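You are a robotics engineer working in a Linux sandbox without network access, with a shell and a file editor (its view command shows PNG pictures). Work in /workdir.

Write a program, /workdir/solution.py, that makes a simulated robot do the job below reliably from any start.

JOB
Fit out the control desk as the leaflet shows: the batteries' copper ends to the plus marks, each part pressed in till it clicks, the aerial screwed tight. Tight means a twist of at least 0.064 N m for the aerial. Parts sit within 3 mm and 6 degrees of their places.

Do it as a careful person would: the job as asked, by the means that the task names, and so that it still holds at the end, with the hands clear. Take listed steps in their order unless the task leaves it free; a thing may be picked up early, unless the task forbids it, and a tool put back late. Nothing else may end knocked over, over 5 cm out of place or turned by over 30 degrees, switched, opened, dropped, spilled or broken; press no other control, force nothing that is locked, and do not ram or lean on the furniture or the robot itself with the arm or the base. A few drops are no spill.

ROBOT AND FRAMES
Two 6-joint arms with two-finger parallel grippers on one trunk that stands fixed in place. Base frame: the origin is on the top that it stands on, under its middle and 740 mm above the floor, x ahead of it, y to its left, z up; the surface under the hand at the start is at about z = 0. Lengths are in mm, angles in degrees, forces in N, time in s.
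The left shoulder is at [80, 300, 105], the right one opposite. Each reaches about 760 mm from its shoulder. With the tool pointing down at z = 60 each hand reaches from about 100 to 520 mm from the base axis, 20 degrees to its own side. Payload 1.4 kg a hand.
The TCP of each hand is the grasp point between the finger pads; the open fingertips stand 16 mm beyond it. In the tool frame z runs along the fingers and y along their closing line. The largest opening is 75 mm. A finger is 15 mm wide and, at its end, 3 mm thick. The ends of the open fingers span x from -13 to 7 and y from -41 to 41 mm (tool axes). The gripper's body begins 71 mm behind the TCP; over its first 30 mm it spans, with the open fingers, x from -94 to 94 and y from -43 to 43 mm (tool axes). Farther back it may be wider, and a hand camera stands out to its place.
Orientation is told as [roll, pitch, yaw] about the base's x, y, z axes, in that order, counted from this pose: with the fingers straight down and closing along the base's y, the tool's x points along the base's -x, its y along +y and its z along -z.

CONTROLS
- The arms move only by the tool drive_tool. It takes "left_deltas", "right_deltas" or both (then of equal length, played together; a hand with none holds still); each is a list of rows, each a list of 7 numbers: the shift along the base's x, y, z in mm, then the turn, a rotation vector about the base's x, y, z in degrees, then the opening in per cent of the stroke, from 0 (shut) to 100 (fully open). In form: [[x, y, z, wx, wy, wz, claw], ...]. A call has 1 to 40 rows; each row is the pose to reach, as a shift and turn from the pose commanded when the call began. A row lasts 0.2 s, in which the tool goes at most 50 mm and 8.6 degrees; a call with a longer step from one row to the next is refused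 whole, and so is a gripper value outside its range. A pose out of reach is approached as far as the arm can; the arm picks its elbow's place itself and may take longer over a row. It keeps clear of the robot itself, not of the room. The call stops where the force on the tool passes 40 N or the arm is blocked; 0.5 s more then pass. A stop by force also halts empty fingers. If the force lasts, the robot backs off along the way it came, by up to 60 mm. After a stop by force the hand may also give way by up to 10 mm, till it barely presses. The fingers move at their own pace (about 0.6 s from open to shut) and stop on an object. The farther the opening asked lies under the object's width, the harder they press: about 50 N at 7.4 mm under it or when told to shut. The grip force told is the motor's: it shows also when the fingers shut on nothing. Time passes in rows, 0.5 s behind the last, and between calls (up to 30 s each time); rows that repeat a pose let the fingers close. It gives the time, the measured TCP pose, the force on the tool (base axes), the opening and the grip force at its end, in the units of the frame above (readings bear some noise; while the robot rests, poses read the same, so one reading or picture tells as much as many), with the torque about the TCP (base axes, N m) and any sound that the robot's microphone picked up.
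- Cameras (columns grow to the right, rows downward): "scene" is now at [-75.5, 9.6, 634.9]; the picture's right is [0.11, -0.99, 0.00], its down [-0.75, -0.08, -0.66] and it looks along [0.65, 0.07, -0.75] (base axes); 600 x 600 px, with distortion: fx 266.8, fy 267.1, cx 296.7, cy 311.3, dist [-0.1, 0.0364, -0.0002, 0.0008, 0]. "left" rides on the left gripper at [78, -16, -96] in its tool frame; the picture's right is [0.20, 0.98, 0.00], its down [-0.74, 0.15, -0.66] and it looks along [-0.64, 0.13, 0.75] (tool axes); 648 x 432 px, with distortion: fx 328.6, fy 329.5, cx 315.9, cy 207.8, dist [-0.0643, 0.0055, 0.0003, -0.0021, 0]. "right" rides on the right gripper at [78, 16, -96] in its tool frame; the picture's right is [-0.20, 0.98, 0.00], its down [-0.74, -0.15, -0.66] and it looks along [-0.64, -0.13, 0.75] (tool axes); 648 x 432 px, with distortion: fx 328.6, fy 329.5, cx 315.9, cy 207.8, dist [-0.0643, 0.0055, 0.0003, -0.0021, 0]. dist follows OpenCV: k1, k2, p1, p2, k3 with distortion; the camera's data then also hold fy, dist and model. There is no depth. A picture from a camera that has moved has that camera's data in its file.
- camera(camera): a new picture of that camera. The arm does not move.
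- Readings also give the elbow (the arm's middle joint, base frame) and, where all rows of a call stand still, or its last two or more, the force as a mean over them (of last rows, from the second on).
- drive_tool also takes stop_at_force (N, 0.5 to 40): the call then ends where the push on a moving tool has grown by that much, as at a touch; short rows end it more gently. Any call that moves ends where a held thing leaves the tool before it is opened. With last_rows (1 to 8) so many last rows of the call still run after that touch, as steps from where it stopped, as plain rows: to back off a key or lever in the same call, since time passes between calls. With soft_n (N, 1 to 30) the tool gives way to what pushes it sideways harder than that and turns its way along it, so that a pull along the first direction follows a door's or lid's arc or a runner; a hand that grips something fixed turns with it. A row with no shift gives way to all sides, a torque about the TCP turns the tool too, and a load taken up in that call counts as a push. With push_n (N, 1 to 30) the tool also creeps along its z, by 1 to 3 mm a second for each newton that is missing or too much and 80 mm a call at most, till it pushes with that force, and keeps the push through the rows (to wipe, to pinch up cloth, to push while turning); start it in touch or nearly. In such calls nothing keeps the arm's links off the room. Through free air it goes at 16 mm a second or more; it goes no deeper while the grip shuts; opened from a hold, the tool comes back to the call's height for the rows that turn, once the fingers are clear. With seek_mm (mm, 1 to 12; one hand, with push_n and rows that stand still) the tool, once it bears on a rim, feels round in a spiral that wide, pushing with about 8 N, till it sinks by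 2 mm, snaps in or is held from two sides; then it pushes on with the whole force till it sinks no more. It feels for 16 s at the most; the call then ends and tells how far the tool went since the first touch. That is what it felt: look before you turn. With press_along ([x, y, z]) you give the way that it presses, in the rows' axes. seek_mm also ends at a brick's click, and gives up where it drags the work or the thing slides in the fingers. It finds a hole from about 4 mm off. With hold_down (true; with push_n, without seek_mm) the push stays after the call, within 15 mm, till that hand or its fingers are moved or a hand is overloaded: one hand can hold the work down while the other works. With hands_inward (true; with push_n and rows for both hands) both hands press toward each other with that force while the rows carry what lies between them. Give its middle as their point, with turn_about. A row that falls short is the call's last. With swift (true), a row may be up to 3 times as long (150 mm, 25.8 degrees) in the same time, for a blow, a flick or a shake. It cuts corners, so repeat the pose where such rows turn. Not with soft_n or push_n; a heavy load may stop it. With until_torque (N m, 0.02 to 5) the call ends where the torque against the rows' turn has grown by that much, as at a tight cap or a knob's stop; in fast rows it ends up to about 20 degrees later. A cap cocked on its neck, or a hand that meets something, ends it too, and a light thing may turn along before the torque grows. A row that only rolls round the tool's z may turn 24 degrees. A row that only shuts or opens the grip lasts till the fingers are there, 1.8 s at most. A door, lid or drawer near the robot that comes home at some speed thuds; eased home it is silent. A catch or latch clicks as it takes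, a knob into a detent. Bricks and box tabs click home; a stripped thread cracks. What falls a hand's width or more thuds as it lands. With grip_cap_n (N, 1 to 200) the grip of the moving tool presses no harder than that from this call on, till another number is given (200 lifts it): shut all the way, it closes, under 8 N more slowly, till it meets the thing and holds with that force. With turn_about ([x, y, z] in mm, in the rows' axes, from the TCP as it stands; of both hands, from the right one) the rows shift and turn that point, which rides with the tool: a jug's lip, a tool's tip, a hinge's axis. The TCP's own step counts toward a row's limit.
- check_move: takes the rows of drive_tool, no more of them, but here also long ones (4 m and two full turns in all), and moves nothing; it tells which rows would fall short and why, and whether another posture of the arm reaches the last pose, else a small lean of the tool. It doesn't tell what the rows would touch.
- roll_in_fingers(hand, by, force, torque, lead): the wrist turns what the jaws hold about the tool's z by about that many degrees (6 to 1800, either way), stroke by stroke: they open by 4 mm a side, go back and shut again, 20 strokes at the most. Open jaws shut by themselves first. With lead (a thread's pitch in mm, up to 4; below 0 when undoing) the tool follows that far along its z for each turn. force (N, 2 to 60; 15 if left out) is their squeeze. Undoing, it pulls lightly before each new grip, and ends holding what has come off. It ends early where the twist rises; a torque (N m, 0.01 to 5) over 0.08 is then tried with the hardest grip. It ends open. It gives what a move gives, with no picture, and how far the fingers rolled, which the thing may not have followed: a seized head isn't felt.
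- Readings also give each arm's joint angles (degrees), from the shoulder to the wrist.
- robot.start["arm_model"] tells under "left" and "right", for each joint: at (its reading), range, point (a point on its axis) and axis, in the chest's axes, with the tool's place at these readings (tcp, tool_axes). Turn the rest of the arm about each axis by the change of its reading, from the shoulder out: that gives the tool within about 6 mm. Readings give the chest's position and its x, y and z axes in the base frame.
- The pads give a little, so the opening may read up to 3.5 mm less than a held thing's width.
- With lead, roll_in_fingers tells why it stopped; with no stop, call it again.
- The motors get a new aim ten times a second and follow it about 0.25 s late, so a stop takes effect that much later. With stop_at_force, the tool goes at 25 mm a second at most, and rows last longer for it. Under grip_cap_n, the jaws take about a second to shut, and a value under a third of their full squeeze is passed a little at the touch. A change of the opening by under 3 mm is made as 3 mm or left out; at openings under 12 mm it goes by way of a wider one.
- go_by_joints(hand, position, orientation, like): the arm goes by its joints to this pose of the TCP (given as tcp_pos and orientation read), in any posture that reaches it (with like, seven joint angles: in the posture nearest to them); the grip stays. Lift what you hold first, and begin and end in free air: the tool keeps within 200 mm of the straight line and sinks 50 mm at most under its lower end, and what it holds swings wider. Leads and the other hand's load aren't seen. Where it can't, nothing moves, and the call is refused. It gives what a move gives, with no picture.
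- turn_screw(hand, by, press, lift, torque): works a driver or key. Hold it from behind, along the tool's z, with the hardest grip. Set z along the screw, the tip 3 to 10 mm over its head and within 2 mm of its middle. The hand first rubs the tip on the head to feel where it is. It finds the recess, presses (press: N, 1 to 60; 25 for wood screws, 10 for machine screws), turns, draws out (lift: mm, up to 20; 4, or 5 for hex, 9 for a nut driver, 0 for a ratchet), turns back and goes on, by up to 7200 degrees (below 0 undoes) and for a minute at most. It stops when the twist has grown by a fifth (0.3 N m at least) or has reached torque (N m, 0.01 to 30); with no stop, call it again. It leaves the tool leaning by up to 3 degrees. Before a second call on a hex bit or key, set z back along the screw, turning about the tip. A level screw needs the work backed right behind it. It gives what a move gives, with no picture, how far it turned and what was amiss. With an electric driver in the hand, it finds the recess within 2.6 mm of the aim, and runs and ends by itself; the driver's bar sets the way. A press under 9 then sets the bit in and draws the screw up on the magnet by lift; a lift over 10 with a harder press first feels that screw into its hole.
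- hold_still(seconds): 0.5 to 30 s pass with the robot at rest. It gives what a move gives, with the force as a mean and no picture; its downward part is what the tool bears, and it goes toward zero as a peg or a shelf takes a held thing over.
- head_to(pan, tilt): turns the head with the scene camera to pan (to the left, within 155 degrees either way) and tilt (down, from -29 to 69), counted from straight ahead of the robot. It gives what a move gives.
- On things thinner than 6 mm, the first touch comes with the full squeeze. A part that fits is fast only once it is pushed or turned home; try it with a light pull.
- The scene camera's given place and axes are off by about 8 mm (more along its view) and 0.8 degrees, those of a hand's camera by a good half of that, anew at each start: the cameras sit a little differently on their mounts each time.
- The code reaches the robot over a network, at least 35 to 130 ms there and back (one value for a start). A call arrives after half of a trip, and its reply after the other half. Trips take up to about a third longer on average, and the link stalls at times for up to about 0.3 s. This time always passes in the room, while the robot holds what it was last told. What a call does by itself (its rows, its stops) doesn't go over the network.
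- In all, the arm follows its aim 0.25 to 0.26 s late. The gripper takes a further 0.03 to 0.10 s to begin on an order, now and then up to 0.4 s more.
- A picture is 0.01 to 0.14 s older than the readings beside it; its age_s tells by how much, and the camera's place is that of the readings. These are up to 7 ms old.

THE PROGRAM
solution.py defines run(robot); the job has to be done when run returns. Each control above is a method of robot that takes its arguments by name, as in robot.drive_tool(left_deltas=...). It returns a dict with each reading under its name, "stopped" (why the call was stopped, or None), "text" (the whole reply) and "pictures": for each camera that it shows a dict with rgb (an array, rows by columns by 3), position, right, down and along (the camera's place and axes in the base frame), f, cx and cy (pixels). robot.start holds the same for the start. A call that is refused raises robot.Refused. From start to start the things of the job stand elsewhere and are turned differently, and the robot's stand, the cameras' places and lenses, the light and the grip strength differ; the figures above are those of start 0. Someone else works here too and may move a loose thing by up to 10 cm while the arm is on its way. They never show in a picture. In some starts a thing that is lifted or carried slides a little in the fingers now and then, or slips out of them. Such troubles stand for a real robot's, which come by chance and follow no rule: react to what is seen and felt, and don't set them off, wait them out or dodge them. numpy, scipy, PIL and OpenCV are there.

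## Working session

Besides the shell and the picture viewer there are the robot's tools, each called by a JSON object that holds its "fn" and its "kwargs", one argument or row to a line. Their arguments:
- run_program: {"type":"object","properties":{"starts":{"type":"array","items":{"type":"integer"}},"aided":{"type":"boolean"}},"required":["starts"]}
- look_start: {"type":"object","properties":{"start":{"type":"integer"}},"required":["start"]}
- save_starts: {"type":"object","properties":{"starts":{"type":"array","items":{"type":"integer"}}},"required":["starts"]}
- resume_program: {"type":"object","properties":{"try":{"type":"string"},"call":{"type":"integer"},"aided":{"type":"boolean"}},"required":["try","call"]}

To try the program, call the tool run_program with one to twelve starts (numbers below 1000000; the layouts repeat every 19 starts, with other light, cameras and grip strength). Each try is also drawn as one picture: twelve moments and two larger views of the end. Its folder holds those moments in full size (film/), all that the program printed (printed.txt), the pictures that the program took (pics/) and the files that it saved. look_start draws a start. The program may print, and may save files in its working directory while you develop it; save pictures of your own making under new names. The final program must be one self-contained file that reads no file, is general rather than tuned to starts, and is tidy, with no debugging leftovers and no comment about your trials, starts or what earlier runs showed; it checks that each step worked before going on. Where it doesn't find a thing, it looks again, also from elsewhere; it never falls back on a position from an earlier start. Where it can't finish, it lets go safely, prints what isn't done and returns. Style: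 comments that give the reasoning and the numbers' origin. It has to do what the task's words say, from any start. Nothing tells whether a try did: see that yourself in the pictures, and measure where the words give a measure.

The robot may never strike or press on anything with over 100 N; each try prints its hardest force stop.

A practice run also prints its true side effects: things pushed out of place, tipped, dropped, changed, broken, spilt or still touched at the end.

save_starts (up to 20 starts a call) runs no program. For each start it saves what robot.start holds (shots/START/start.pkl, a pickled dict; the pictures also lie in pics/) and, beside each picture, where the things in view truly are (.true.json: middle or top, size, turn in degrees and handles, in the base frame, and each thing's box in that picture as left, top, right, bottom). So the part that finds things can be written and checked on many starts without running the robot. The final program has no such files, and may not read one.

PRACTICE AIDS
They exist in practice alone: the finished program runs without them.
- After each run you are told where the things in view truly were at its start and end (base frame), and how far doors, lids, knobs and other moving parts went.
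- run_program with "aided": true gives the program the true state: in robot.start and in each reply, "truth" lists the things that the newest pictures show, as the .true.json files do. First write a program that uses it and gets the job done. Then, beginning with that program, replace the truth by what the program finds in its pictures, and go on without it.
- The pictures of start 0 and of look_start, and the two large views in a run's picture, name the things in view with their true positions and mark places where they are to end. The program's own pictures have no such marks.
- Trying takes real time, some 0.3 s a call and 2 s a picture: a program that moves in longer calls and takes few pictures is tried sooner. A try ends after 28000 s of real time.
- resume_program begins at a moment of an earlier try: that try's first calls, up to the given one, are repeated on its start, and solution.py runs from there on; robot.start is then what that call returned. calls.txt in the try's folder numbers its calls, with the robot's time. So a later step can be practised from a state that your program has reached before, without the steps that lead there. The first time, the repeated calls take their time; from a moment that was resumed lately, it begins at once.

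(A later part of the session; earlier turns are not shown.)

```bash
cd /workdir/dev; grep -nE "PLAN|SETBACK|found batt|doubt|SURVEY|hover" ../runs/023_start94/dev.txt | cut -c1-190 | head -60; cat ../src/70_surveying.py
```

```text
15:    found battery [366.6 156.7  14.5] up [-0.  0.  1.] 0.76 []
16:    found battery [364.5  93.2  15.3] up [0. 0. 1.] 0.49 []
18:    found battery cover [ 387.5 -288.    19. ] up [-0.  0.  1.] 0.8 []
30:    found battery [244.  143.   16.2] up [0. 0. 1.] 0.86 []
32:    found battery [ 98.9 148.6   6.2] up [0. 0. 1.] 0.87 []
52:    found battery [365.3 154.5  16.4] up [-0.  0.  1.] 0.89 ['battery']
53:    found battery [363.6  92.   15.9] up [0. 0. 1.] 0.75 ['battery']
54:SURVEY [3.4 3.6 2.9 2.6] [0, 0, 0, 0, 0, 0, 0] [310.1 -59.1] -0.21
55:PLAN battery [365.3 154.5  15.9] left 0 17.67 False
60:   hover battery [363.8 151.   15.8] moved [3.7 0.2] cost 4.4 score 0.89 rise -0.58
106:PLAN battery [362.1  89.6  15.9] right 7 42.45 False
110:   hover battery [361.7  90.8  16.1] moved [1.2 1.4] cost 31.44 score 0.75 rise 2.28
201:PLAN battery [ 98.9 148.6   7. ] left 0 22.94 False
206:    doubt battery [ 98.9 148.6   7. ] 0.0 0.03
207:    found battery [244.8 141.8  16.5] up [0. 0. 1.] 0.87 ['battery']
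208:    found battery [ 49.4 159.7   8.6] up [0. 0. 1.] 0.79 []
209:SETBACK the battery isn't as it was last seen
211:PLAN battery [ 49.4 159.7   7. ] right 5 57.87 False
215:    doubt battery [ 49.4 159.7   7. ] 0.0 0.03
216:SETBACK the battery isn't as it was last seen
220:    found battery [246.8 148.5  18.1] up [0. 0. 1.] 0.99 ['battery']
231:    found battery [ 30.7 185.7   5.9] up [-0.  0.  1.] 0.9 []
232:PLAN battery [245.9 143.6  16.1] left 6 107.93 True
235:   hover battery [243.7 143.6  15.9] moved [2.2 0.6] cost 9.86 score 0.99 rise -1.68
261:    found battery [200.9  74.7  16. ] up [ 0. -0.  1.] 0.86 ['battery']
262:PLAN battery [200.9  74.7  16. ] right 7 25.97 False
266:   hover battery [201.6  76.6  15.9] moved [2.  0.2] cost 18.32 score 0.86 rise 2.81
331:PLAN battery [ 30.1 185.7   7. ] left 30 121.21 True
334:SETBACK the arm can't get that close to itself
335:PLAN battery [ 30.1 185.7   7. ] left 30 131.77 True
337:SETBACK the arm can't get that close to itself
338:PLAN battery [ 30.1 185.7   7. ] left 32 151.63 True
339:SETBACK no clear way for the left arm
340:PLAN battery [ 30.1 185.7   7. ] left 30 152.29 True
342:SETBACK the arm can't get that close to itself
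343:PLAN battery [ 30.1 185.7   7. ] left 32 200.63 True
344:SETBACK no clear way for the left arm
345:PLAN battery [ 30.1 185.7   7. ] left 32 249.63 True
346:SETBACK no clear way for the left arm
347:PLAN battery [ 30.1 185.7   7. ] left 32 298.63 True
348:SETBACK no clear way for the left arm
349:PLAN battery [ 30.1 185.7   7. ] left 32 347.63 True
350:SETBACK no clear way for the left arm
351:PLAN battery [ 30.1 185.7   7. ] left 32 396.63 True
352:SETBACK no clear way for the left arm
353:PLAN battery [ 30.1 185.7   7. ] left 32 445.63 True
354:SETBACK no clear way for the left arm
355:PLAN battery [ 30.1 185.7   7. ] left 32 494.63 True
356:SETBACK no clear way for the left arm
357:PLAN battery [ 30.1 185.7   7. ] left 32 543.63 True
358:SETBACK no clear way for the left arm
359:PLAN battery [ 30.1 185.7   7. ] left 32 592.63 True
360:SETBACK no clear way for the left arm
361:PLAN battery [ 30.1 185.7   7. ] left 32 641.63 True
362:SETBACK no clear way for the left arm
363:PLAN battery [ 30.1 185.7   7. ] left 32 690.63 True
364:SETBACK no clear way for the left arm
365:PLAN battery [ 30.1 185.7   7. ] left 32 739.63 True
366:SETBACK no clear way for the left arm
367:PLAN battery [ 30.1 185.7   7. ] left 32 788.63 True


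# ---------------------------------------------------------------------------
# Getting about and looking round
# ---------------------------------------------------------------------------


class Surveyor:
    """Moves the arms through free air, calibrates them on the desk and finds the loose parts."""

    def __init__(self, robot):
        self.robot = robot
        self.bench = self.first_look()
        self.arms = [Arm(robot, hand, self.bench.calibration) for hand in SIDE]
        half = np.add(BOARD_HALF, ZONE_MARGIN)
        self.spots = np.stack(grid(np.arange(-half[0], 200, 30), np.arange(-half[1], half[1], 30), [5.0]), 1)  # on the board
        self.interest = np.where((abs(self.spots[:, :2]) < np.add(BOARD_HALF, 20)).all(1), 1.0, 0.4)

    def first_look(self):
        picture = self.robot.start["pictures"]["scene"]
        for pan, tilt in ((0, 50), (-20, 45), (20, 45)):
            try:
                return Bench(picture)
            except Setback:
                self.robot.head_to(pan=pan, tilt=tilt)
                picture = self.robot.camera(camera="scene")["pictures"]["scene"]
        return Bench(picture)

    def other(self, arm):
        return self.arms[arm is self.arms[0]]

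    def route(self, arm, q, opening=0.0):
        idle = self.other(arm)
        return find_route(arm, q, self.bench.obstacles(arm.load) + arm_boxes(idle.hand, idle.q), opening)

    def park(self, arm):
        if abs(arm.q - PARKED[arm.hand]).max() > 5:
            arm.follow(self.route(arm, PARKED[arm.hand]))

    def travel(self, arm, q, opening=None):
        """One arm works at a time; the other waits high up on its own side."""
        self.park(self.other(arm))
        self.carry(arm, self.route(arm, q, opening or 0.0), opening)

    def carry(self, arm, route, opening=None):
        start = arm.tool
        arm.follow(route, opening)
        self.feel_load(arm, start)

    def feel_load(self, arm, since=None):
        """Fingers that have shut have lost their part, here or on the way from the pose since."""
        if arm.load is not None and arm.width < 2:
            thing, arm.load, self.bench.spilled = arm.load, None, True
            self.bench.lose(thing, [pose[:3, 3] for pose in poses_between(arm.tool if since is None else since, arm.tool, 60.0, 360.0)])
            raise Setback(f"the {thing.kind.name} has slipped out of the fingers")

    def clear_postures(self, arm, tools, margin):
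        """The joint angles of those tool poses that are in easy reach and have this much room."""
        q = self.bench.calibration.joints(arm.hand, tools)
        q = q[joint_room(q) > 5]
        idle = other_hand(arm.hand)
        boxes = self.bench.obstacles() + arm_boxes(idle, PARKED[idle])
        return q[room_at(arm, q, hand_spheres(arm.hand, OPEN), boxes) > margin] if len(q) else q

    def calibrate(self, arm):
        """Three pictures of the desk from different sides give the arm's joint offsets and the camera's mount."""
        bench, calibration = self.bench, self.bench.calibration
        yaw, tilt = grid(np.arange(-180, 180, 15.0), (0, -15, -25))
        postures = self.clear_postures(arm, shift(*bench.desk[:3, 3]) @ rot_z(yaw) @ rot_y(tilt) @ TOOL_DOWN @ shift(z=-105), 12)
        sights = unit((forward(arm.hand, postures) @ arm.mount)[:, :3, 3] - bench.desk[:3, 3])
        pictures, tried, views, mounted = [self.robot.start["pictures"][arm.hand]], [], [], 0.0
        while len(views) < 3:
            if len(tried) >= min(8, len(postures)):
                raise Setback(f"the {arm.hand} hand's camera doesn't find the desk")
            effort = abs(postures - arm.q).sum(1) / 3000
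            tried.append(np.argmin(effort + (sights @ sights[tried].T).max(1) if tried else effort))
            self.travel(arm, postures[tried[-1]])
            pictures.append(arm.look().picture)
            if not views:
                arm.mount, mounted = find_mount(arm.hand, pictures)
            view = arm.view(pictures[-1])
            # The scene camera's picture is too coarse to be sure which way round the desk stands.
            starts = [(bench.desk, 15, 2.5)] if views else [(bench.desk @ rot_z(flip), 39, 7.5) for flip in (0, 180)]
            seen = max((search_desk(bench.outline, view, *start) for start in starts), key=lambda found: found.count)
            log("  desk", gap(bench.desk, seen.pose), seen.share, seen.count, "mount", mounted)  #DEV
            if seen.share > 0.7 and seen.count > 100 and mounted > 0.6:
                if apart(bench.desk, seen.pose)[1] > 90:
                    calibration.move_desk(bench.desk @ rot_z(180))
                before = bench.desk
                calibration.learn(arm.hand, arm.q, seen)
                bench.move_all(bench.desk @ inverse(before))
                views.append((view, inverse(seen.pose) @ view.pose))
        arm.balance = desk_balance(views[0][0], views[0][0].pose @ inverse(views[0][1]))
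        for view, from_desk in views:
            view = arm.view(view.picture, bench.desk @ from_desk @ inverse(arm.mount))
            bench.read_marks(view, bench.desk)
            bench.absorb(view)

    def plan_lookouts(self, arm, spots):
        """Postures from which the hand's camera looks down on the bench, and which spots each one shows well."""
        x, y, yaw, pitch = grid(np.arange(60, 480, 70.0), SIDE[arm.hand] * np.arange(-60, 510, 70.0),
                                np.arange(-180, 180, 45.0), (0.0, 22.0))
        tools = shift(x, y, 160) @ rot_z(yaw) @ rot_y(pitch) @ TOOL_DOWN
        postures = self.clear_postures(arm, tools, 20)
        view = View(self.robot.start["pictures"][arm.hand], arm.mount)
        cover_hand(view, STILL, OPEN)
        view.blocked = cv2.dilate(view.blocked, np.ones((31, 31), np.uint8))  # room for the rest of a part
        view.blocked[:25] = view.blocked[-25:] = view.blocked[:, :25] = view.blocked[:, -25:] = 1
        view.blockers, shown = self.bench.blockers() + ARM_FEET, []
        for view.pose in self.bench.calibration.tool(arm.hand, postures) @ arm.mount:
            shown.append(view.sees(spots) * ramp(norm(spots - view.eye), 430, 320))
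        return postures, np.array(shown)

    def survey(self, kinds, limit):
        """Looks round, with at most limit pictures, until all parts of these kinds are found.
        A doubtful one gets two more looks from close by."""
        bench, lookouts, looks = self.bench, None, {}
        spots = apply(bench.board, self.spots)
        spots[:, 2] = bench.ground().height(spots) + 5
        for _ in range(limit):
            while bench.gone:  # the ground round such a place has to be seen anew, and first
                self.interest = np.maximum(self.interest, 0.2 + 10 * (norm((spots - bench.gone.pop())[:, :2]) < 115))
            weights = self.interest * any(bench.wanting(kind) for kind in kinds)
            doubtful = [thing for thing in bench.things if thing.score < SURE and thing.kind in kinds and looks.get(thing, 0) < 2]
            for thing in doubtful:
                weights[norm(spots - thing.place) < 40] += 10 * self.interest.max()
            if not weights.any():
                break
            lookouts = lookouts or [self.plan_lookouts(arm, spots) for arm in self.arms]
            choices = []
            for arm, (postures, shown) in zip(self.arms, lookouts):
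                effort = 200 + abs(postures - arm.q).max(1) + 150 * (abs(self.other(arm).q - PARKED[other_hand(arm.hand)]).max() > 5)
                worth = shown @ weights / effort
                choices.append((worth.max(), worth.argmax(), arm, postures, shown))
            _, best, arm, postures, shown = max(choices, key=lambda choice: choice[0])
            self.interest *= 1 - 0.85 * shown[best]
            for thing in doubtful:
                looks[thing] = looks.get(thing, 0) + shown[best][norm(spots - thing.place).argmin()]
            # The next look should come from somewhere else.
            shown *= np.minimum(abs(postures - postures[best]).max(1) / 80, 1)[:, None]
            self.travel(arm, postures[best], OPEN)
            bench.absorb(arm.look())

    def find_desk_again(self):
        """Looks from above, with both arms out of the way."""
        for arm in self.arms:
            self.park(arm)
        picture = self.robot.camera(camera="scene")["pictures"]["scene"]
        desk, score = desk_from_above(View(picture, None, neutralising(picture["rgb"])), self.bench.board)
        log("scene again", desk, score)  #DEV
        self.bench.desk_in_doubt = False
        poses = [desk_pose(*desk) @ rot_z(flip) for flip in (0, 180)]
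        pose = min(poses, key=lambda pose: apart(pose, self.bench.desk)[1])
        mm, degrees = apart(pose, self.bench.desk)
        if score > 0.3 and (mm > 20 or degrees > 5):  # less may be the scene camera's own error
            self.bench.calibration.move_desk(pose)
```

```bash
cd /workdir; ls; ls src dev runs | head -150; wc -l src/*
```

```text
dev
pics
runs
shots
solution.py
src
start0
v
dev:
C0.pkl
C1.pkl
ba0.py
ba1.py
base0.py
build.py
campose.pkl
caps.pkl
caps1.pkl
caps2.pkl
chk.py
cl.sh
data.py
devtools.py
e1.py
e2.py
e3.py
e4.py
ed.py
exp1.py
exp10.py
exp11.py
exp2.py
exp3.py
exp4.py
exp5.py
exp6.py
exp7.py
exp8.py
exp9.py
fg.py
fg2.py
final_candidate_021.py
flag.py
handmodel.py
kc.pkl
kc.py
kc2.py
kin0.py
layouts.py
lg.sh
lib.py
lib018.py
lib021b.py
mock.py
mont.py
own.pkl
plan_view.py
plugs.pkl
probe.pkl
probe2.pkl
probe3.pkl
probe4.pkl
pv.py
seg.sh
seqs.py
shape_aerial.pkl
shape_arming.pkl
shape_battery.pkl
shape_cover.pkl
shape_joystick.pkl
shape_radio.pkl
shape_trim.pkl
shapefit.py
sol020.py
src_v1
t1.py
t10.py
t11.py
t12.py
t13.py
t14.py
t15.py
t16.py
t17.py
t18.py
t19.py
t2.py
t20.py
t21.py
t22.py
t23.py
t24.py
t25.py
t26.py
t27.py
t28.py
t29.py
t3.py
t30.py
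t31.py
t32.py
t33.py
t34.py
t35.py
t36.py
t37.py
t38.py
t39.py
t4.py
t40.py
t41.py
t42.py
t43.py
t44.py
t45.py
t46.py
t47.py
t48.py
t49.py
t5.py
t50.py
t51.py
t52.py
t53.py
t54.py
t55.py
t56.py
t57.py
t58.py
t59.py
t6.py
t60.py
t61.py
t62.py
t63.py
t64.py
t65.py
t66.py
t67.py
t68.py
t69.py
t7.py
t70.py
t71.py
t72.py
t73.py
t74.py
t75.py
t76.py
t77.py
t78.py
t8.py
t9.py

runs:
002_start1
003_start12
004_start12
   176 src/10_geometry.py
   155 src/20_shapes.py
    33 src/25_colours.py
   211 src/30_vision.py
    71 src/40_hand.py
   159 src/45_desk.py
    45 src/46_room.py
   148 src/47_parts.py
   296 src/48_finding.py
    83 src/50_space.py
   200 src/55_arm.py
   174 src/60_bench.py
   209 src/65_planning.py
   156 src/70_surveying.py
   170 src/75_handling.py
   217 src/78_fitting.py
    88 src/79_screwing.py
    98 src/80_job.py
  2689 total
```

```bash
cd /workdir; cat src/65_planning.py
```

```text
# ---------------------------------------------------------------------------
# Planning: routes through joint space, grasps, and where to set a part down to take it anew
# ---------------------------------------------------------------------------

PARKED = {hand: np.array([25.0 * side, -20.0, 65.0, 75.0, 0.0, 0.0]) for hand, side in SIDE.items()}
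ROUTE_MARGIN = 25.0  # the arm trails its command and cuts corners
HOVER = 45.0  # from this far back along the fingers the camera has the part in full view
LIFT = 35.0
SLACK = 4.0  # each finger passes a part by this much
REGRASP = 60.0  # what setting a part down and taking it again costs, in the units of tool_costs


def other_hand(hand):
    return "right" if hand == "left" else "left"


def room_at(arm, q, spheres, boxes):
    """The clearance of the arm at each of a stack of read joint angles."""
    own = carried(arm.calibration.tool(arm.hand, q), spheres)
    return np.minimum(clearance(np.concatenate([own, link_spheres(arm.hand, q)], -2), boxes), own_clearance(arm.hand, q, spheres) + 5)


def find_route(arm, goal, boxes, opening=0.0):
    """The cheapest way to the goal, straight or by way of lifted postures."""
    hand, spheres, ends = arm.hand, arm.spheres(opening), np.array([arm.q, goal])
    nodes = [*ends]
    for q in ends:
        tool = forward(hand, q)
        inward = unit((BASE[hand] - tool[:3, 3]) * [1, 1, 0])
        nodes += [solve(hand, shift(*(up * UP + back * inward)) @ tool) for up, back in ((35, 0), (80, 10), (130, 60), (60, -60))]
        nodes.append(np.r_[np.clip(q[0], -50, 50), PARKED[hand][1:5], q[5]])
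    nodes = np.array([np.clip(q, JOINT_MIN + 2, JOINT_MAX - 2) for q in nodes if np.isfinite(q).all()])
    end_room, end_places = room_at(arm, ends, spheres, boxes), forward(hand, ends)[:, :3, 3]

    def leg_cost(a, b):
        rows = len(joints_between(hand, a, b))
        q = np.linspace(a, b, 2 * rows + 1)[1:]
        # Near its two ends the route can't have more room than they have.
        away = norm(forward(hand, q)[:, None, :3, 3] - end_places)
        wanted = np.minimum(ROUTE_MARGIN, (end_room + 0.4 * away).min(1))
        room = room_at(arm, q, spheres, boxes)
        if room.min() < min(end_room.min(), 3) - 3:
            return np.inf
        needed = np.minimum(wanted - 2, 0.4 * wanted)
        return rows + 1 + 0.4 * np.maximum(wanted - room, 0).sum() + 20 * np.maximum(needed - room, 0).sum()

    cost, before, waiting = np.r_[0.0, np.full(len(nodes) - 1, np.inf)], {}, set(range(len(nodes)))
    while 1 in waiting:
        here = min(waiting, key=lambda k: cost[k])
        if cost[here] == np.inf:
            raise Setback(f"no clear way for the {hand} arm")
        waiting.remove(here)
        for there in sorted(waiting):
            if 1 in waiting and cost[here] + 2 < min(cost[there], cost[1]):
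                through = cost[here] + leg_cost(nodes[here], nodes[there])
                if through < cost[there]:
                    cost[there], before[there] = through, here
    route = [1]
    while before[route[0]]:
        route.insert(0, before[route[0]])
    return nodes[route]


def back_off(kind, in_hand):
    """The shift, in the tool's frame, that takes the open fingers clear of a part that lies so between them.

    They go back along themselves. From the top of the aerial the wrist can't rise that far, so they leave it sideways.
    """
    skin = apply(in_hand, kind.skin)
    depth = TIP - np.where(abs(skin[..., 0]) < 12, skin[..., 2], TIP).min(-1)[..., None]
    return np.where(depth > 50, (-28.0, 0.0, -15.0), -np.maximum(depth + 14, HOVER) * UP)


def way_in(tools, back):
    """The poses that the hand passes between a grasp and the hover before it, and the one to which it lifts the part."""
    steps = shift(*np.moveaxis(back[..., None] * [0, 0.27, 0.58, 1], -2, 0))
    return np.concatenate([tools[..., None, :, :] @ steps, shift(z=[LIFT]) @ tools[..., None, :, :]], -3)


def tool_costs(bench, arm, thing, tools, in_hand, widths, leeway=0.0):
    """What speaks against taking or leaving the thing at each of a stack of tool poses; inf where it can't be done.

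    Once a move is under way, a leeway (mm and degrees) keeps small changes from undoing its plan.
    """
    hand, shape, leeway = arm.hand, tools.shape[:-2], leeway + bench.leeway
    tools, widths = tools.reshape(-1, 4, 4), np.broadcast_to(widths, shape).ravel()
    backs = np.broadcast_to(back_off(thing.kind, in_hand), shape + (3,)).reshape(-1, 3)
    lean = angle_between(tools[:, :3, 2], -UP)
    costs = np.where(lean < 62 + 2 * leeway, 0.15 * lean, np.inf)
    for _, failed, extra in [failure for failure in bench.failures if failure[0] == hand]:
        costs[(norm(tools[:, :3, 3] - failed[:3, 3]) < 12) & (norm(tools[:, :3, :3] - failed[:3, :3]).max(-1) < 0.1)] += extra
    chosen = np.flatnonzero(costs < np.inf)
    stops = way_in(tools[chosen], backs[chosen])
    q = arm.calibration.joints(hand, stops)
    spare = joint_room(q).min(1)
    costs[chosen] += np.where(spare > 3 - leeway, np.maximum(15 - spare, 0), np.inf)
    costs[chosen] += 0.01 * abs(np.nan_to_num(q[:, 0, 5])) + 0.05 * np.maximum(norm(tools[chosen, :3, 3] - BASE[hand]) - 380, 0)
    groups = (bench.floor(), placed(bench.desk, DESK_BULK),
              bench.clutter(thing) + arm_boxes(other_hand(hand), PARKED[other_hand(hand)]))
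    for width in np.unique(widths):
        live, own = (widths[chosen] == width) & (costs[chosen] < np.inf), hand_spheres(hand, width + 2 * SLACK)
        spheres = np.concatenate([carried(stops[live], own), link_spheres(hand, q[live])], -2)
        for boxes, plenty, passed in zip(groups, (4, 6, 12), (1, 5, 5)):  # leaving never brings the ground nearer
            room = clearance(spheres[:, :passed], boxes, plenty).min(1)
            costs[chosen[live]] += np.where(room > 0.7 - leeway, 40 * (1 - room / plenty) ** 2, np.inf)
        live &= costs[chosen] < np.inf
        room = own_clearance(hand, q[live][:, [0, 3, 4]], own).min(1)  # near its own body the robot has the last word
        costs[chosen[live]] += np.where(room > -2 - leeway - bench.leeway, 2 * np.maximum(16 - room, 0), np.inf)
    return costs.reshape(shape)


def hold_costs(bench, arms, thing, poses, holds=None):
    """For the thing at each of the poses, each hand and each hold: the least cost over its twins, and that tool pose."""
    kind = thing.kind
    tools = poses[:, None, None] @ kind.twins[None, None] @ kind.holds[None, :, None]
    costs = np.full((len(poses), len(arms), *tools.shape[1:3]), np.inf)
    for side, arm in enumerate(arms):
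        for_arm = slice(None) if holds is None else holds[side]
        if len(kind.holds[for_arm]):
            costs[:, side][:, for_arm] = tool_costs(bench, arm, thing, tools[:, for_arm], inverse(kind.holds[for_arm, None]),
                                                    kind.widths[for_arm, None])
    costs += (bench.mishaps + 10 * (np.arange(len(kind.holds)) >= kind.fitting))[:, None]  # the spare holds are less firm
    return costs.min(-1), np.take_along_axis(tools[:, None], costs.argmin(-1)[..., None, None, None], 3)[:, :, :, 0]


def free_placements(bench, thing, rest, count):
    """Poses for the thing on level ground with room round it, at some spread places."""
    kind = thing.kind
    x, y = grid(np.arange(-230, 131, 15.0), np.arange(-285, 286, 15.0))
    spots = apply(bench.board, np.c_[x, y, np.zeros(len(x))])
    spots[:, 2] = Ground((bench.board, BOARD_HALF)).height(spots)
    size = norm(apply(rest, kind.shape.corners)[:, :2]).max() + 4
    probes = np.c_[spots[:, :2], np.full(len(x), BOARD_TOP + 2), np.full(len(x), size)][:, None]
    room = clearance(probes, placed(bench.desk, DESK_BULK) + bench.clutter(thing), 70)
    even = (abs((abs(np.c_[x, y]) - BOARD_HALF).max(1)) > size + 10) & (clearance(probes, placed(bench.board, PEGS)) > 8)
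    cramped = np.maximum(220 - norm(spots[:, None] - [*BASE.values(), (0, 0, 0)]).min(1), 0)  # by the robot's own body
    merit = np.where(even & (room > 12), room - 0.15 * norm(spots - (290, 0, 0)) - 0.6 * cramped, -np.inf)
    chosen = []
    while len(chosen) < count and merit.max() > -np.inf:
        chosen.append(spots[merit.argmax()])
        merit[norm(spots - chosen[-1]) < 100] = -np.inf
    alike = np.sum((rest @ kind.twins @ inverse(rest))[:, 2, 2] > 0.9999)  # turns about the vertical that change nothing
    return np.array([shift(*spot) @ rot_z(yaw) @ rest for spot in chosen for yaw in np.arange(0, 360 / alike, 30)]).reshape(-1, 4, 4)


def turning_room(bench, arm, seat, in_hand):
    """The aerial's poses along the longest clockwise turn, in steps of 8 degrees, that the hand can make with it."""
    poses = seat.local @ rot_z(np.arange(360, -361, -8.0))
    q = arm.calibration.joints(arm.hand, bench.desk @ poses @ inverse(in_hand))
    clear = joint_room(q) > 6
    if clear.any():
        idle = other_hand(arm.hand)
        boxes = bench.obstacles(seat) + arm_boxes(idle, PARKED[idle])
        clear[clear] = room_at(arm, q[clear], hand_spheres(arm.hand, 24), boxes) > 12
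    runs = np.cumsum(~clear)
    return poses[clear & (runs == np.bincount(runs, clear).argmax())]


def fit_costs(bench, arms, thing, seat):
    """For each hand and hold, what speaks against fitting the thing so, and the tool's pose."""
    kind = thing.kind
    costs, tools = (each[0] for each in hold_costs(bench, arms, thing, (bench.desk @ seat.local)[None]))
    sight = angle_between((kind.holds @ nominal_mount("left"))[:, :3, 3] + seat.local[2, 3] * UP, UP)
    costs += 3 * abs(sight - np.clip(sight, *kind.sight))
    costs[:, kind.fitting:] = np.inf
    return costs, tools


class Plan:
    """How to take a thing, and where to put it: on the ground, or in its seat if stopover is None."""

    def __init__(self, cost, thing, arm, hold, tool, stopover=None):
        self.cost, self.thing, self.arm, self.hold, self.tool, self.stopover = cost, thing, arm, hold, tool, stopover
        self.in_hand, self.width = inverse(thing.kind.holds[hold]), thing.kind.widths[hold]
        self.back = back_off(thing.kind, self.in_hand)


def plan_move(bench, arms, thing, seat, stops):
    """The first move of the cheapest chain of grasps that ends with the thing in its seat, setting it down at most stops times."""
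    take, tools = (each[0] for each in hold_costs(bench, arms, thing, thing.pose[None]))
    fit_in = fit_costs(bench, arms, thing, seat)[0]
    onward, choice = fit_in, np.full(fit_in.shape, -1)
    if stops and take.min() < np.inf:
        stopovers = np.concatenate([free_placements(bench, thing, rest, 2 + stops * 2) for rest in thing.kind.steady[:stops]])
        # With one stop only the holds that are good at one end or the other matter.
        useful = (take < take.min() + 30) | (fit_in < fit_in.min() + 20) if stops == 1 else None
        there = hold_costs(bench, arms, thing, stopovers, useful)[0]
        for _ in range(2 * stops - 1 if len(stopovers) else 0):
            via = there + REGRASP + (there + onward).min((1, 2))[:, None, None]
            onward, choice = np.minimum(fit_in, via.min(0)), np.where(fit_in <= via.min(0), -1, via.argmin(0))
    total = take + onward
    best = np.unravel_index(total.argmin(), total.shape)
    return Plan(total[best], thing, arms[best[0]], best[1], tools[best], stopovers[choice[best]] if choice[best] >= 0 else None)


def best_plan(bench, arms, seat):
    """The simplest good plan for any loose part that suits the seat."""
    plans = []
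    for stops, good_enough in enumerate((85, 200, np.inf)):
        for thing in bench.loose(seat.kind):
            plans.append(plan_move(bench, arms, thing, seat, stops))
            if stops and plans[-1].cost < good_enough:
                break
        best = min(plans, key=lambda plan: plan.cost, default=None)
        if best is not None and best.cost < good_enough:
            return best
    return None
```

```bash
cd /workdir; cat src/80_job.py src/75_handling.py src/47_parts.py
```

```text
# ---------------------------------------------------------------------------
# The job
# ---------------------------------------------------------------------------

ATTEMPTS = 16  # as many moves as one seat may take


class Job(Screwer):
    def prepare(self):
        """Calibrates both arms and looks round. Tells whether that worked."""
        waiting = list(self.arms)
        for _ in range(3):
            try:
                while waiting:
                    self.calibrate(waiting[0])
                    del waiting[0]
                self.survey(KINDS, 14)
                self.bench.surveyed = True
                log("SURVEY", self.bench.plus, [int(self.bench.wanting(kind)) for kind in KINDS], self.bench.board[:2, 3], heading(self.bench.board[:2, 0]))  #DEV
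                return True
            except (Setback, self.robot.Refused) as setback:
                print(f"Looking round: {setback}")
                with suppress(Setback, self.robot.Refused):
                    self.find_desk_again()
        return False

    def step(self, seat):
        """One move toward filling the seat, from whatever the state of things is."""
        bench = self.bench
        if bench.desk_in_doubt:
            self.find_desk_again()
        for arm in self.arms:
            self.feel_load(arm)
            if arm.load is not None:
                self.set_down(arm)
        if seat.filled:
            return self.tighten(seat) if seat.kind is AERIAL else self.press_again(seat)
        if bench.wanting(seat.kind, SURE):
            self.survey([seat.kind], 5)
        plan = best_plan(bench, self.arms, seat)
        if plan is None:
            bench.failures.clear()
            if bench.loose(seat.kind):
                bench.leeway = min(bench.leeway + 1.5, 4.5)
            for thing in bench.loose(seat.kind):
                bench.doubt(thing)
            raise Setback(f"no {seat.kind.name} is found that can be taken")
        log("PLAN", seat.kind.name, plan.thing.place, plan.arm.hand, plan.hold, plan.cost, plan.stopover is not None)  #DEV
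        try:
            self.take(plan)
            if plan.stopover is None:
                self.fit_in(plan.arm, seat, self.put_on if seat.kind is AERIAL else self.press_in)
            else:
                self.set_down(plan.arm, plan.stopover)
        except Setback as setback:
            bench.mishaps[plan.hold] += 3 if isinstance(setback, OutOfReach) else 12
            raise

    def fill(self, seat):
        """Goes on till the seat's part is home, or till the attempts are used up."""
        self.bench.leeway, self.bench.mishaps, attempts = 0.0, np.zeros(len(seat.kind.holds)), 0
        while not seat.home and attempts < ATTEMPTS:
            attempts += 1
            try:
                self.step(seat)
            except (Setback, self.robot.Refused) as setback:
                log("SETBACK", setback)  #DEV
                print(f"{seat.kind.name}: {setback}")
                attempts -= 0.75 * isinstance(setback, OutOfReach)  # nothing has been moved for such a try
                for arm in self.arms:
                    self.withdraw(arm)
        return seat.home

    def clear_away(self):
        for arm in self.arms:
            with suppress(Setback, self.robot.Refused):
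                if arm.load is not None:
                    self.set_down(arm)
            with suppress(Setback, self.robot.Refused):
                self.park(arm)


def run(robot):
    robot = Spy(robot)  #DEV
    try:
        job = Job(robot)
    except Setback as setback:
        return print(f"Nothing is fitted: {setback}.")
    if job.prepare():
        for seat in job.bench.seats:  # in the leaflet's order, so none is skipped
            if not job.fill(seat):
                break
    job.clear_away()
    missing = [seat.kind.name for seat in job.bench.seats if not seat.home]
    print("Not fitted: " + ", ".join(missing) if missing else "The desk is fitted out.")
    print("t", robot.t, "cpu %.0f" % _time.process_time(), "pics", robot.pics)  #DEV


# ---------------------------------------------------------------------------
# Taking a part and setting it down
# ---------------------------------------------------------------------------

LEEWAY = 2.7  # mm and degrees by which a plan's margins may shrink while it is carried out


class Handler(Surveyor):
    @contextmanager
    def trying(self, arm, tool):
        """What goes wrong at this tool pose counts against it in later plans."""
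        try:
            yield
        except Setback as setback:
            self.bench.failures.append((arm.hand, tool, np.inf if isinstance(setback, OutOfReach) else 25.0))
            raise

    def reach(self, arm, tools, opening=None):
        """Goes through free air to the first of these poses, if the others can be reached from there."""
        q = self.bench.calibration.joints(arm.hand, tools)
        if joint_room(q).min() < 0:
            raise OutOfReach("a pose is out of reach")
        self.park(self.other(arm))
        if opening is not None and abs(opening - arm.width) > 5:
            # The robot judges a move by the fingers' present opening, so near its body that is set beforehand.
            if own_clearance(arm.hand, q, arm.spheres(opening)).min() < 15:
                self.travel(arm, PARKED[arm.hand], opening)
        route = self.route(arm, q[0], opening or 0.0)
        if not arm.can_pass(route, tools[1:]):
            raise OutOfReach("the arm can't get that close to itself")
        self.carry(arm, route, opening)

    def hover(self, plan):
        """Looks at the thing from just short of the grasp, and gives the grasp as it then is."""
        bench, arm, thing, tool = self.bench, plan.arm, plan.thing, plan.tool
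        kind = thing.kind
        for _ in range(3):
            self.reach(arm, way_in(tool, plan.back)[[3, 0, 4]], plan.width + 2 * SLACK)
            view = arm.look()
            bench.absorb(view)
            keep("hover", view=view, kind=kind.name, pose=thing.pose, width=arm.width, tool=arm.tool)  #DEV
            if thing not in bench.things or thing.view is not view:
                bench.doubt(thing)
                raise Setback(f"the {kind.name} isn't as it was last seen")
            tools = thing.pose @ kind.twins @ inverse(plan.in_hand)
            changes = np.array([apart(tool, each) for each in tools])
            costs = tool_costs(bench, arm, thing, tools, plan.in_hand, plan.width, LEEWAY) + 0.1 * changes[:, 1]
            log("   hover", kind.name, thing.place, "moved", changes[costs.argmin()], "cost", costs.min(), "score", thing.score, "rise", thing.rise)  #DEV
            if costs.min() > plan.cost + 40:
                raise Setback(f"there is no room to take the {kind.name} that way")
            tool = tools[costs.argmin()]
            if (changes[costs.argmin()] < (15, 20)).all():
                break
        return tool

    def close_in(self, arm, tool, back):
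        """Goes from a hover to the grasp."""
        arm.straight(tool @ shift(*back))
        arm.straight(tool @ shift(*0.55 * back))
        with suppress(OutOfReach):  # falling short by a millimetre or two does no harm
            arm.ease(tool, 3)
        if apart(arm.tool, tool)[0] > 4.5:
            arm.straight(tool @ shift(*back))
            raise Setback("the fingers don't get to their place")

    def take_hold(self, plan, tool):
        arm = plan.arm
        self.close_in(arm, tool, plan.back)
        arm.grip(0)
        if abs(arm.width - plan.width + 1.5) > 4:  # the pads give by up to 3.5 mm
            self.leave(arm, max(arm.width, plan.width), plan.back)
            raise Setback(f"the fingers missed the {plan.thing.kind.name}")
        # The pads centre the part and square it, so only a miss along them or about their closing line lasts.
        miss = gap(plan.in_hand, inverse(arm.tool) @ tool @ plan.in_hand)
        arm.load, arm.in_hand = plan.thing, nudged(plan.in_hand, miss * [1, 0, 1, 0, 1, 0])
        arm.earlier, arm.taken_at = [], arm.tool

    def take(self, plan):
        arm, thing = plan.arm, plan.thing
        with self.trying(arm, plan.tool):
            tool = self.hover(plan)
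            self.bench.doubt(thing)  # till it is seen in the fingers
            self.take_hold(plan, shift(z=thing.rise) @ tool)
            if not arm.rise(LIFT):
                self.feel_load(arm)
                self.let_go(arm)
                raise Setback(f"the {thing.kind.name} sticks fast")
            self.check_load(arm, arm.look())

    def check_load(self, arm, view, blockers=()):
        """Finds how the part lies in the fingers, as it may have slid or swung."""
        self.feel_load(arm)
        kind, in_tool = arm.load.kind, copy.copy(view)
        in_tool.pose, in_tool.blockers = arm.mount, [(solids, inverse(arm.tool) @ pose) for solids, pose in blockers]
        in_hand, score, moved = find_in_hand(in_tool, kind, arm.in_hand, arm.earlier)
        log("   load", gap(arm.in_hand, in_hand), "support", score, "w", arm.width, "moved" * moved)  #DEV
        keep("load", view=view, kind=kind.name, pose=arm.tool @ in_hand, width=arm.width, tool=arm.tool)  #DEV
        if score < 0.05:
            raise Setback(f"the {kind.name} isn't seen in the fingers")
        arm.in_hand, arm.load.pose = in_hand, arm.tool @ in_hand
        arm.earlier = [in_tool] if moved else [*arm.earlier, in_tool]

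    def withdraw(self, arm):
        """Takes a low hand straight up out of whatever it was doing."""
        with suppress(Setback):
            if arm.tool[2, 3] - self.bench.ground().height(arm.tool[:3, 3]) < DESK_HEIGHT + 40:
                arm.rise(LIFT)

    def leave(self, arm, width, back):
        """Opens just enough for a part of this width, and backs off."""
        tool = arm.tool
        arm.play([arm.read])  # a command beyond what the hand touches would make it leap once it is free
        arm.grip(width + 2 * SLACK)
        arm.straight(tool @ shift(*back), 9.0)

    def let_go(self, arm):
        thing, arm.load = arm.load, None
        thing.pose = arm.tool @ arm.in_hand
        self.leave(arm, arm.width + 1.5, back_off(thing.kind, arm.in_hand))

    def has_room(self, arm, pose):
        """Whether the hand can bring the part, as it lies in the fingers, to this pose."""
        return tool_costs(self.bench, arm, arm.load, (pose @ inverse(arm.in_hand))[None], arm.in_hand, arm.width, LEEWAY)[0] < np.inf

    def best_pose(self, arm, poses, leeway, swings=(0,)):
        """Of these poses and their twins, the one to which the hand can best bring the part; None if there is none.

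        swings: by how much the part may come to lean there, about the fingers' closing line.
        """
        poses = (poses[:, None] @ arm.load.kind.twins).reshape(-1, 4, 4)
        for swing in swings if len(poses) else ():
            tools = poses @ inverse(slide(0, 0, swing) @ arm.in_hand)
            costs = tool_costs(self.bench, arm, arm.load, tools, arm.in_hand, arm.width, leeway)
            if costs.min() < np.inf:
                return tools[costs.argmin()] @ arm.in_hand
        return None

    def set_down(self, arm, planned=None):
        """Puts the held part on the ground: as planned if that can be done, else where there is room, or back where it lay."""
        thing = arm.load
        # Even the standing aerial rights itself from twice such a lean.
        pose = None if planned is None else self.best_pose(arm, planned[None], LEEWAY / 2, either_way(0, 3.5, 7))
        as_planned = planned is None or pose is not None
        # A part that has swung in the fingers may have to be put down as it hangs, and settle by itself.
        hanging = TOOL_DOWN @ arm.in_hand
        hanging[:3, 3] -= apply(hanging, [thing.kind.middle])[0]
        hanging[2, 3] += 6 - apply(hanging, thing.kind.shape.corners)[:, 2].min()
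        for rest in [*thing.kind.steady, hanging]:
            if pose is None:
                pose = self.best_pose(arm, free_placements(self.bench, thing, rest, 6), LEEWAY / 2, either_way(0, 7))
        if pose is None:
            pose = arm.taken_at @ arm.in_hand
        tool = pose @ inverse(arm.in_hand)
        with self.trying(arm, tool):
            self.reach(arm, shift(z=[LIFT, 0]) @ tool)
            with suppress(Setback):  # a part that can't be made out in the fingers has to be put down all the more
                self.check_load(arm, arm.look())
            self.feel_load(arm)
            if self.has_room(arm, pose):
                tool = pose @ inverse(arm.in_hand)
            arm.straight(shift(z=8 + max(self.bench.ground().lift(thing.kind, tool @ arm.in_hand), 0)) @ tool, 8.0)
            arm.lower(24)
            log("   down", gap(pose, arm.tool @ arm.in_hand), "as planned" * as_planned)  #DEV
            self.let_go(arm)
        thing.pose, thing.range = settled(thing.kind, thing.pose, self.bench.ground()), np.inf
        self.bench.absorb(arm.look())
        if not as_planned:
            raise Setback(f"the {thing.kind.name} couldn't be set down as planned")


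# ---------------------------------------------------------------------------
# The parts. Each has its own frame, with z up as it sits on the desk. Outlines were
# fitted to hand-camera pictures from several sides; they are true to about 0.2 mm.
# ---------------------------------------------------------------------------

STILL = np.eye(4)
PAD_X = -1.0  # the middle of the pads near the tips


def grasp(point, yaw, tilt, reach):
    """The tool's pose on a part, closing on point; the tips end reach beyond it."""
    return shift(*point) @ rot_z(yaw) @ rot_y(tilt) @ TOOL_DOWN @ shift(-PAD_X, 0, reach - TIP)


def grasps(points, yaws, tilts, reaches, width):
    return [(grasp(*choice), width) for choice in itertools.product(points, yaws, tilts, reaches)]


def endwise(length):
    """The grasps that take a lying part by its top and its foot."""
    return [(shift(z=length / 2) @ rot_x(90) @ tool, width) for tool, width in grasps([(0, 0, 0)], (0, 180), (0,), (4.0,), length)]


def spread_out(points, spacing):
    """Some of the points, such that none of the others is farther than spacing from one."""
    chosen, distance = [], norm(points - points.mean(0)) + spacing
    while distance.max() > spacing:
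        chosen.append(points[distance.argmax()])
        distance = np.minimum(distance, norm(points - chosen[-1])) if len(chosen) > 1 else norm(points - chosen[0])
    return np.array(chosen)


class Kind:
    """What is known of one kind of part.

    solids: the first has the colour that is looked for first. bulk: its boxes, for keeping clear.
    rests: the ways it can lie on level ground, the usual ones first. steady: which of them to set it down in.
    twins: turns that leave it the same for gripping and fitting.
    holds: (tool pose, width) of the grasps with which it can be fitted. spare: those that only serve to move it.
    held: which edges to go by when it is in the fingers, as for a Shape.
    lip: the height of a foot that isn't part of its outline.
    sight: between which angles to the vertical the camera should look at it for fitting. From low down it can't place the socket.
    """

    def __init__(self, name, solids, bulk, rests, twins, holds, spare=(), creases=False, held=None, lip=0.0, steady=(0, 1),
                 sight=(0, 60)):
        self.name, self.bulk, self.twins, self.lip, self.sight = name, bulk, np.array(twins), lip, sight
        self.shape, self.held, self.colour = Shape(solids, creases), Shape(solids, **{"creases": creases, **(held or {})}), solids[0].colour
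        self.mark = np.concatenate([solid.corners for solid in solids if solid.colour == self.colour])
        self.middle = middle_of(self.shape.corners)
        self.centre = np.average([middle_of(solid.corners) for solid in solids], 0, [solid.volume for solid in solids])  # of mass
        self.rests = [rest @ shift(*-self.middle) for rest in rests]
        self.rests = [shift(z=lip - apply(rest, self.shape.corners)[:, 2].min()) @ rest for rest in self.rests]
        self.steady = [rest for order, rest in enumerate(self.rests) if order in steady]
        self.holds, self.widths = (np.array(column) for column in zip(*holds, *spare))
        self.fitting = len(holds)
        self.rims = np.concatenate([solid.samples[::2, 0] for solid in solids])
        self.skin = spread_out(np.concatenate([solid.samples[:, 0] for solid in solids]), 7.0)
        self.spheres = np.c_[self.skin, np.ones(len(self.skin))]
        self.fill = [(solid.colour, spread_out(0.7 * solid.samples[:, 0] + 0.3 * solid.corners.mean(0), 5.0))
                     for solid in solids]


def lying(solid):
    return Solid(apply(rot_y(90), solid.corners), solid.colour)


ALL_ROUND = rot_z(np.arange(0, 360, 15))
SQUARE = (0, 90, 180, 270)


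def either_way(*angles):
    return sorted({sign * angle for angle in angles for sign in (1, -1)}, key=abs)


BATTERY = Kind(
    "battery",
    [lying(lathed([(7.9, 6.8), (23.2, 6.8), (23.7, 6.3)], "copper")), lying(lathed([(-25, 6.3), (-24.5, 6.8), (7.9, 6.8)], "dark"))],
    [drum(rot_y(90), 7, (-25, 25))], [STILL], rot_x([0, 8, -8, 16, -16]),
    grasps([(0, 0, 0)], (0, 180), either_way(0, 12, 24), (4.0,), 14.0),
    spare=grasps([(0, 0, 0)], (90, 270), either_way(0, 20, 40), (3.0,), 50.0)
    + grasps([(-18, 0, 0), (18, 0, 0)], (0, 180), either_way(0, 20, 40), (3.0,), 14.0))
COVER = Kind(
    "battery cover",
    [block((-62, 62), (-42, 42), (6.2, 9), "slate"), block((-21.7, 21.7), (-6.5, 6.5), (9, 21.8), "slate")],
    [box(STILL, (-62, 62), (-42, 42), (0, 9)), box(STILL, (-22, 22), (-6.5, 6.5), (9, 22))], [STILL], rot_z([0, 180]),
    grasps([(0, 0, 17)], (0, 180), either_way(0, 12, 24), (4.5,), 13.0),
    spare=grasps([(0, 0, 17)], (90, 270), either_way(0, 20, 40), (4.0,), 43.4), creases=True, lip=6.2)
RADIO = Kind(
    "radio module",
    [chamfered((-21.6, 21.6), (-10.6, 10.6), (0, 34), 2.2, 0.7, "blue"), chamfered((-15, -9), (5, 15.1), (0, 33.7), 2.0, 0, "blue")],
    [box(STILL, (-21.6, 21.6), (-10.6, 10.6), (0, 34)), box(STILL, (-15, -9), (10, 15.1), (0, 34))],
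    [STILL, rot_x(90), rot_y(-8.4) @ rot_x(-90), rot_y(90), rot_y(-90), rot_x(180)], [STILL],
    grasps([(0, 0, 26)], (90, 270), either_way(0, 18, 35, 45, 55), (6.0,), 43.2)
    + grasps([(0, 0, 17)], (90, 270), either_way(70, 90, 110), (5.0,), 43.2)
    + grasps([(6, 0, 26)], (0,), either_way(0, 15), (8.0,), 21.2) + grasps([(11, 0, 26)], (180,), either_way(0, 15), (8.0,), 21.2),
    creases=True, held={"lid": True})
KNOB = Kind(
    "trim knob",
    [lathed([(3, 11.8), (16.6, 11.8), (19, 10.7)], "green"), lathed([(0, 13.1), (2.4, 13.1), (4, 11.8)], "green")],
    [drum(STILL, 12, (0, 19))], [STILL, rot_x(95), rot_x(180)], ALL_ROUND,
    grasps([(0, 0, 12)], (0,), either_way(0, 15, 30, 45, 55, 90), (6.0,), 23.6), held={"lid": True})
PLUG = Kind(
    "arming plug",
    [lathed([(16, 7), (30, 7)], "red"), lathed([(28.6, 7), (30.2, 8.5), (34.8, 8.5), (35.8, 7.7)], "red"),
     lathed([(13, 8.95), (16.2, 8.95)], "red"), lathed([(-0.2, 3.3), (0.8, 4.3), (13, 4.3)], "gold")],
    [drum(STILL, 9, (13, 36)), drum(STILL, 4.3, (0, 13))], [STILL, rot_x(91), rot_x(180)], ALL_ROUND,
    grasps([(0, 0, 32)], (0,), either_way(0, 15, 30), (8.0,), 17.2)
    + grasps([(0, 0, 32)], (0,), either_way(45, 55, 70, 90, 110), (4.5,), 17.2),
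    spare=grasps([(0, 0, 15)], (0,), either_way(60, 90, 120), (4.0,), 17.9) + endwise(36.0),
    held={"lid": True}, steady=(1,), sight=(33, 72))  # it stays upright only in its stand; from above its cap hides its pin
JOYSTICK = Kind(
    "joystick module",
    [lathed([(44.2, 4), (46.2, 7.9), (53.5, 7.9), (56, 5.4)], "orange"), chamfered((-15.6, 15.6), (-15.6, 15.6), (0, 24.5), 1.5, 0, "dark"),
     lathed([(24.5, 11), (28.5, 8.3), (31, 3.5)], "dark")],
    [box(STILL, (-15.6, 15.6), (-15.6, 15.6), (0, 24.5)), drum(STILL, 8, (24.5, 56))], [STILL, rot_x(90)], rot_z(SQUARE),
    grasps([(0, 0, 23)], (0,), either_way(0, 15), (4.5,), 31.2)
    + grasps([(0, 0, 17)], (0,), either_way(30, 40, 50, 60, 75, 90, 110), (7.0,), 31.2),
    spare=endwise(56.0), held={"creases": True})
AERIAL = Kind(
    "aerial",
    [lathed([(0, 8.1), (0.9, 8.9), (14, 8.9)], "gold"), lathed([(14, 7), (30.8, 6.9), (35.8, 5)], "dark"),
     lathed([(30.8, 5.05), (88, 3.95), (92, 2.4)], "dark")],
    [drum(STILL, 9, (0, 31)), drum(STILL, 5, (31, 92))], [STILL, rot_x(93.6)], ALL_ROUND,
    grasps([(0, 0, 27)], (0,), (0,), (4.0,), 14.0),  # only from straight above can it be felt onto its stud
    spare=grasps([(0, 0, 25)], (0,), either_way(40, 45, 50, 70, 90), (4.0,), 14.0)
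    + grasps([(0, 0, 44)], (0,), either_way(70, 90), (2.5,), 9.6),
    held={"span": (2, np.inf)})  # the shiny nut's foot mirrors the desk
KINDS = (BATTERY, COVER, RADIO, KNOB, PLUG, JOYSTICK, AERIAL)  # in the leaflet's order


class Seat:
    """A part's place on the desk. depth: how far above it the part meets its socket."""

    def __init__(self, kind, place, height, depth):
        self.kind, self.local, self.depth = kind, shift(*place, height), depth
        self.filled = False  # its part is in the socket
        self.home = False  # and has clicked, or is tight
        self.presses = 0  # how often it has been gripped and pressed anew


def all_seats():
    return ([Seat(BATTERY, place, -13, 10) for place in CRADLES]
            + [Seat(COVER, BAY, -6.2, 6.2), Seat(RADIO, RADIO_POCKET, -14, 14), Seat(KNOB, TRIM_SHAFT, 2.5, 11.5),
               Seat(PLUG, KEY_HOLE, -13, 13)]
            + [Seat(JOYSTICK, place, -14, 14) for place in STICK_POCKETS] + [Seat(AERIAL, AERIAL_STUD, 3, 8)])
```

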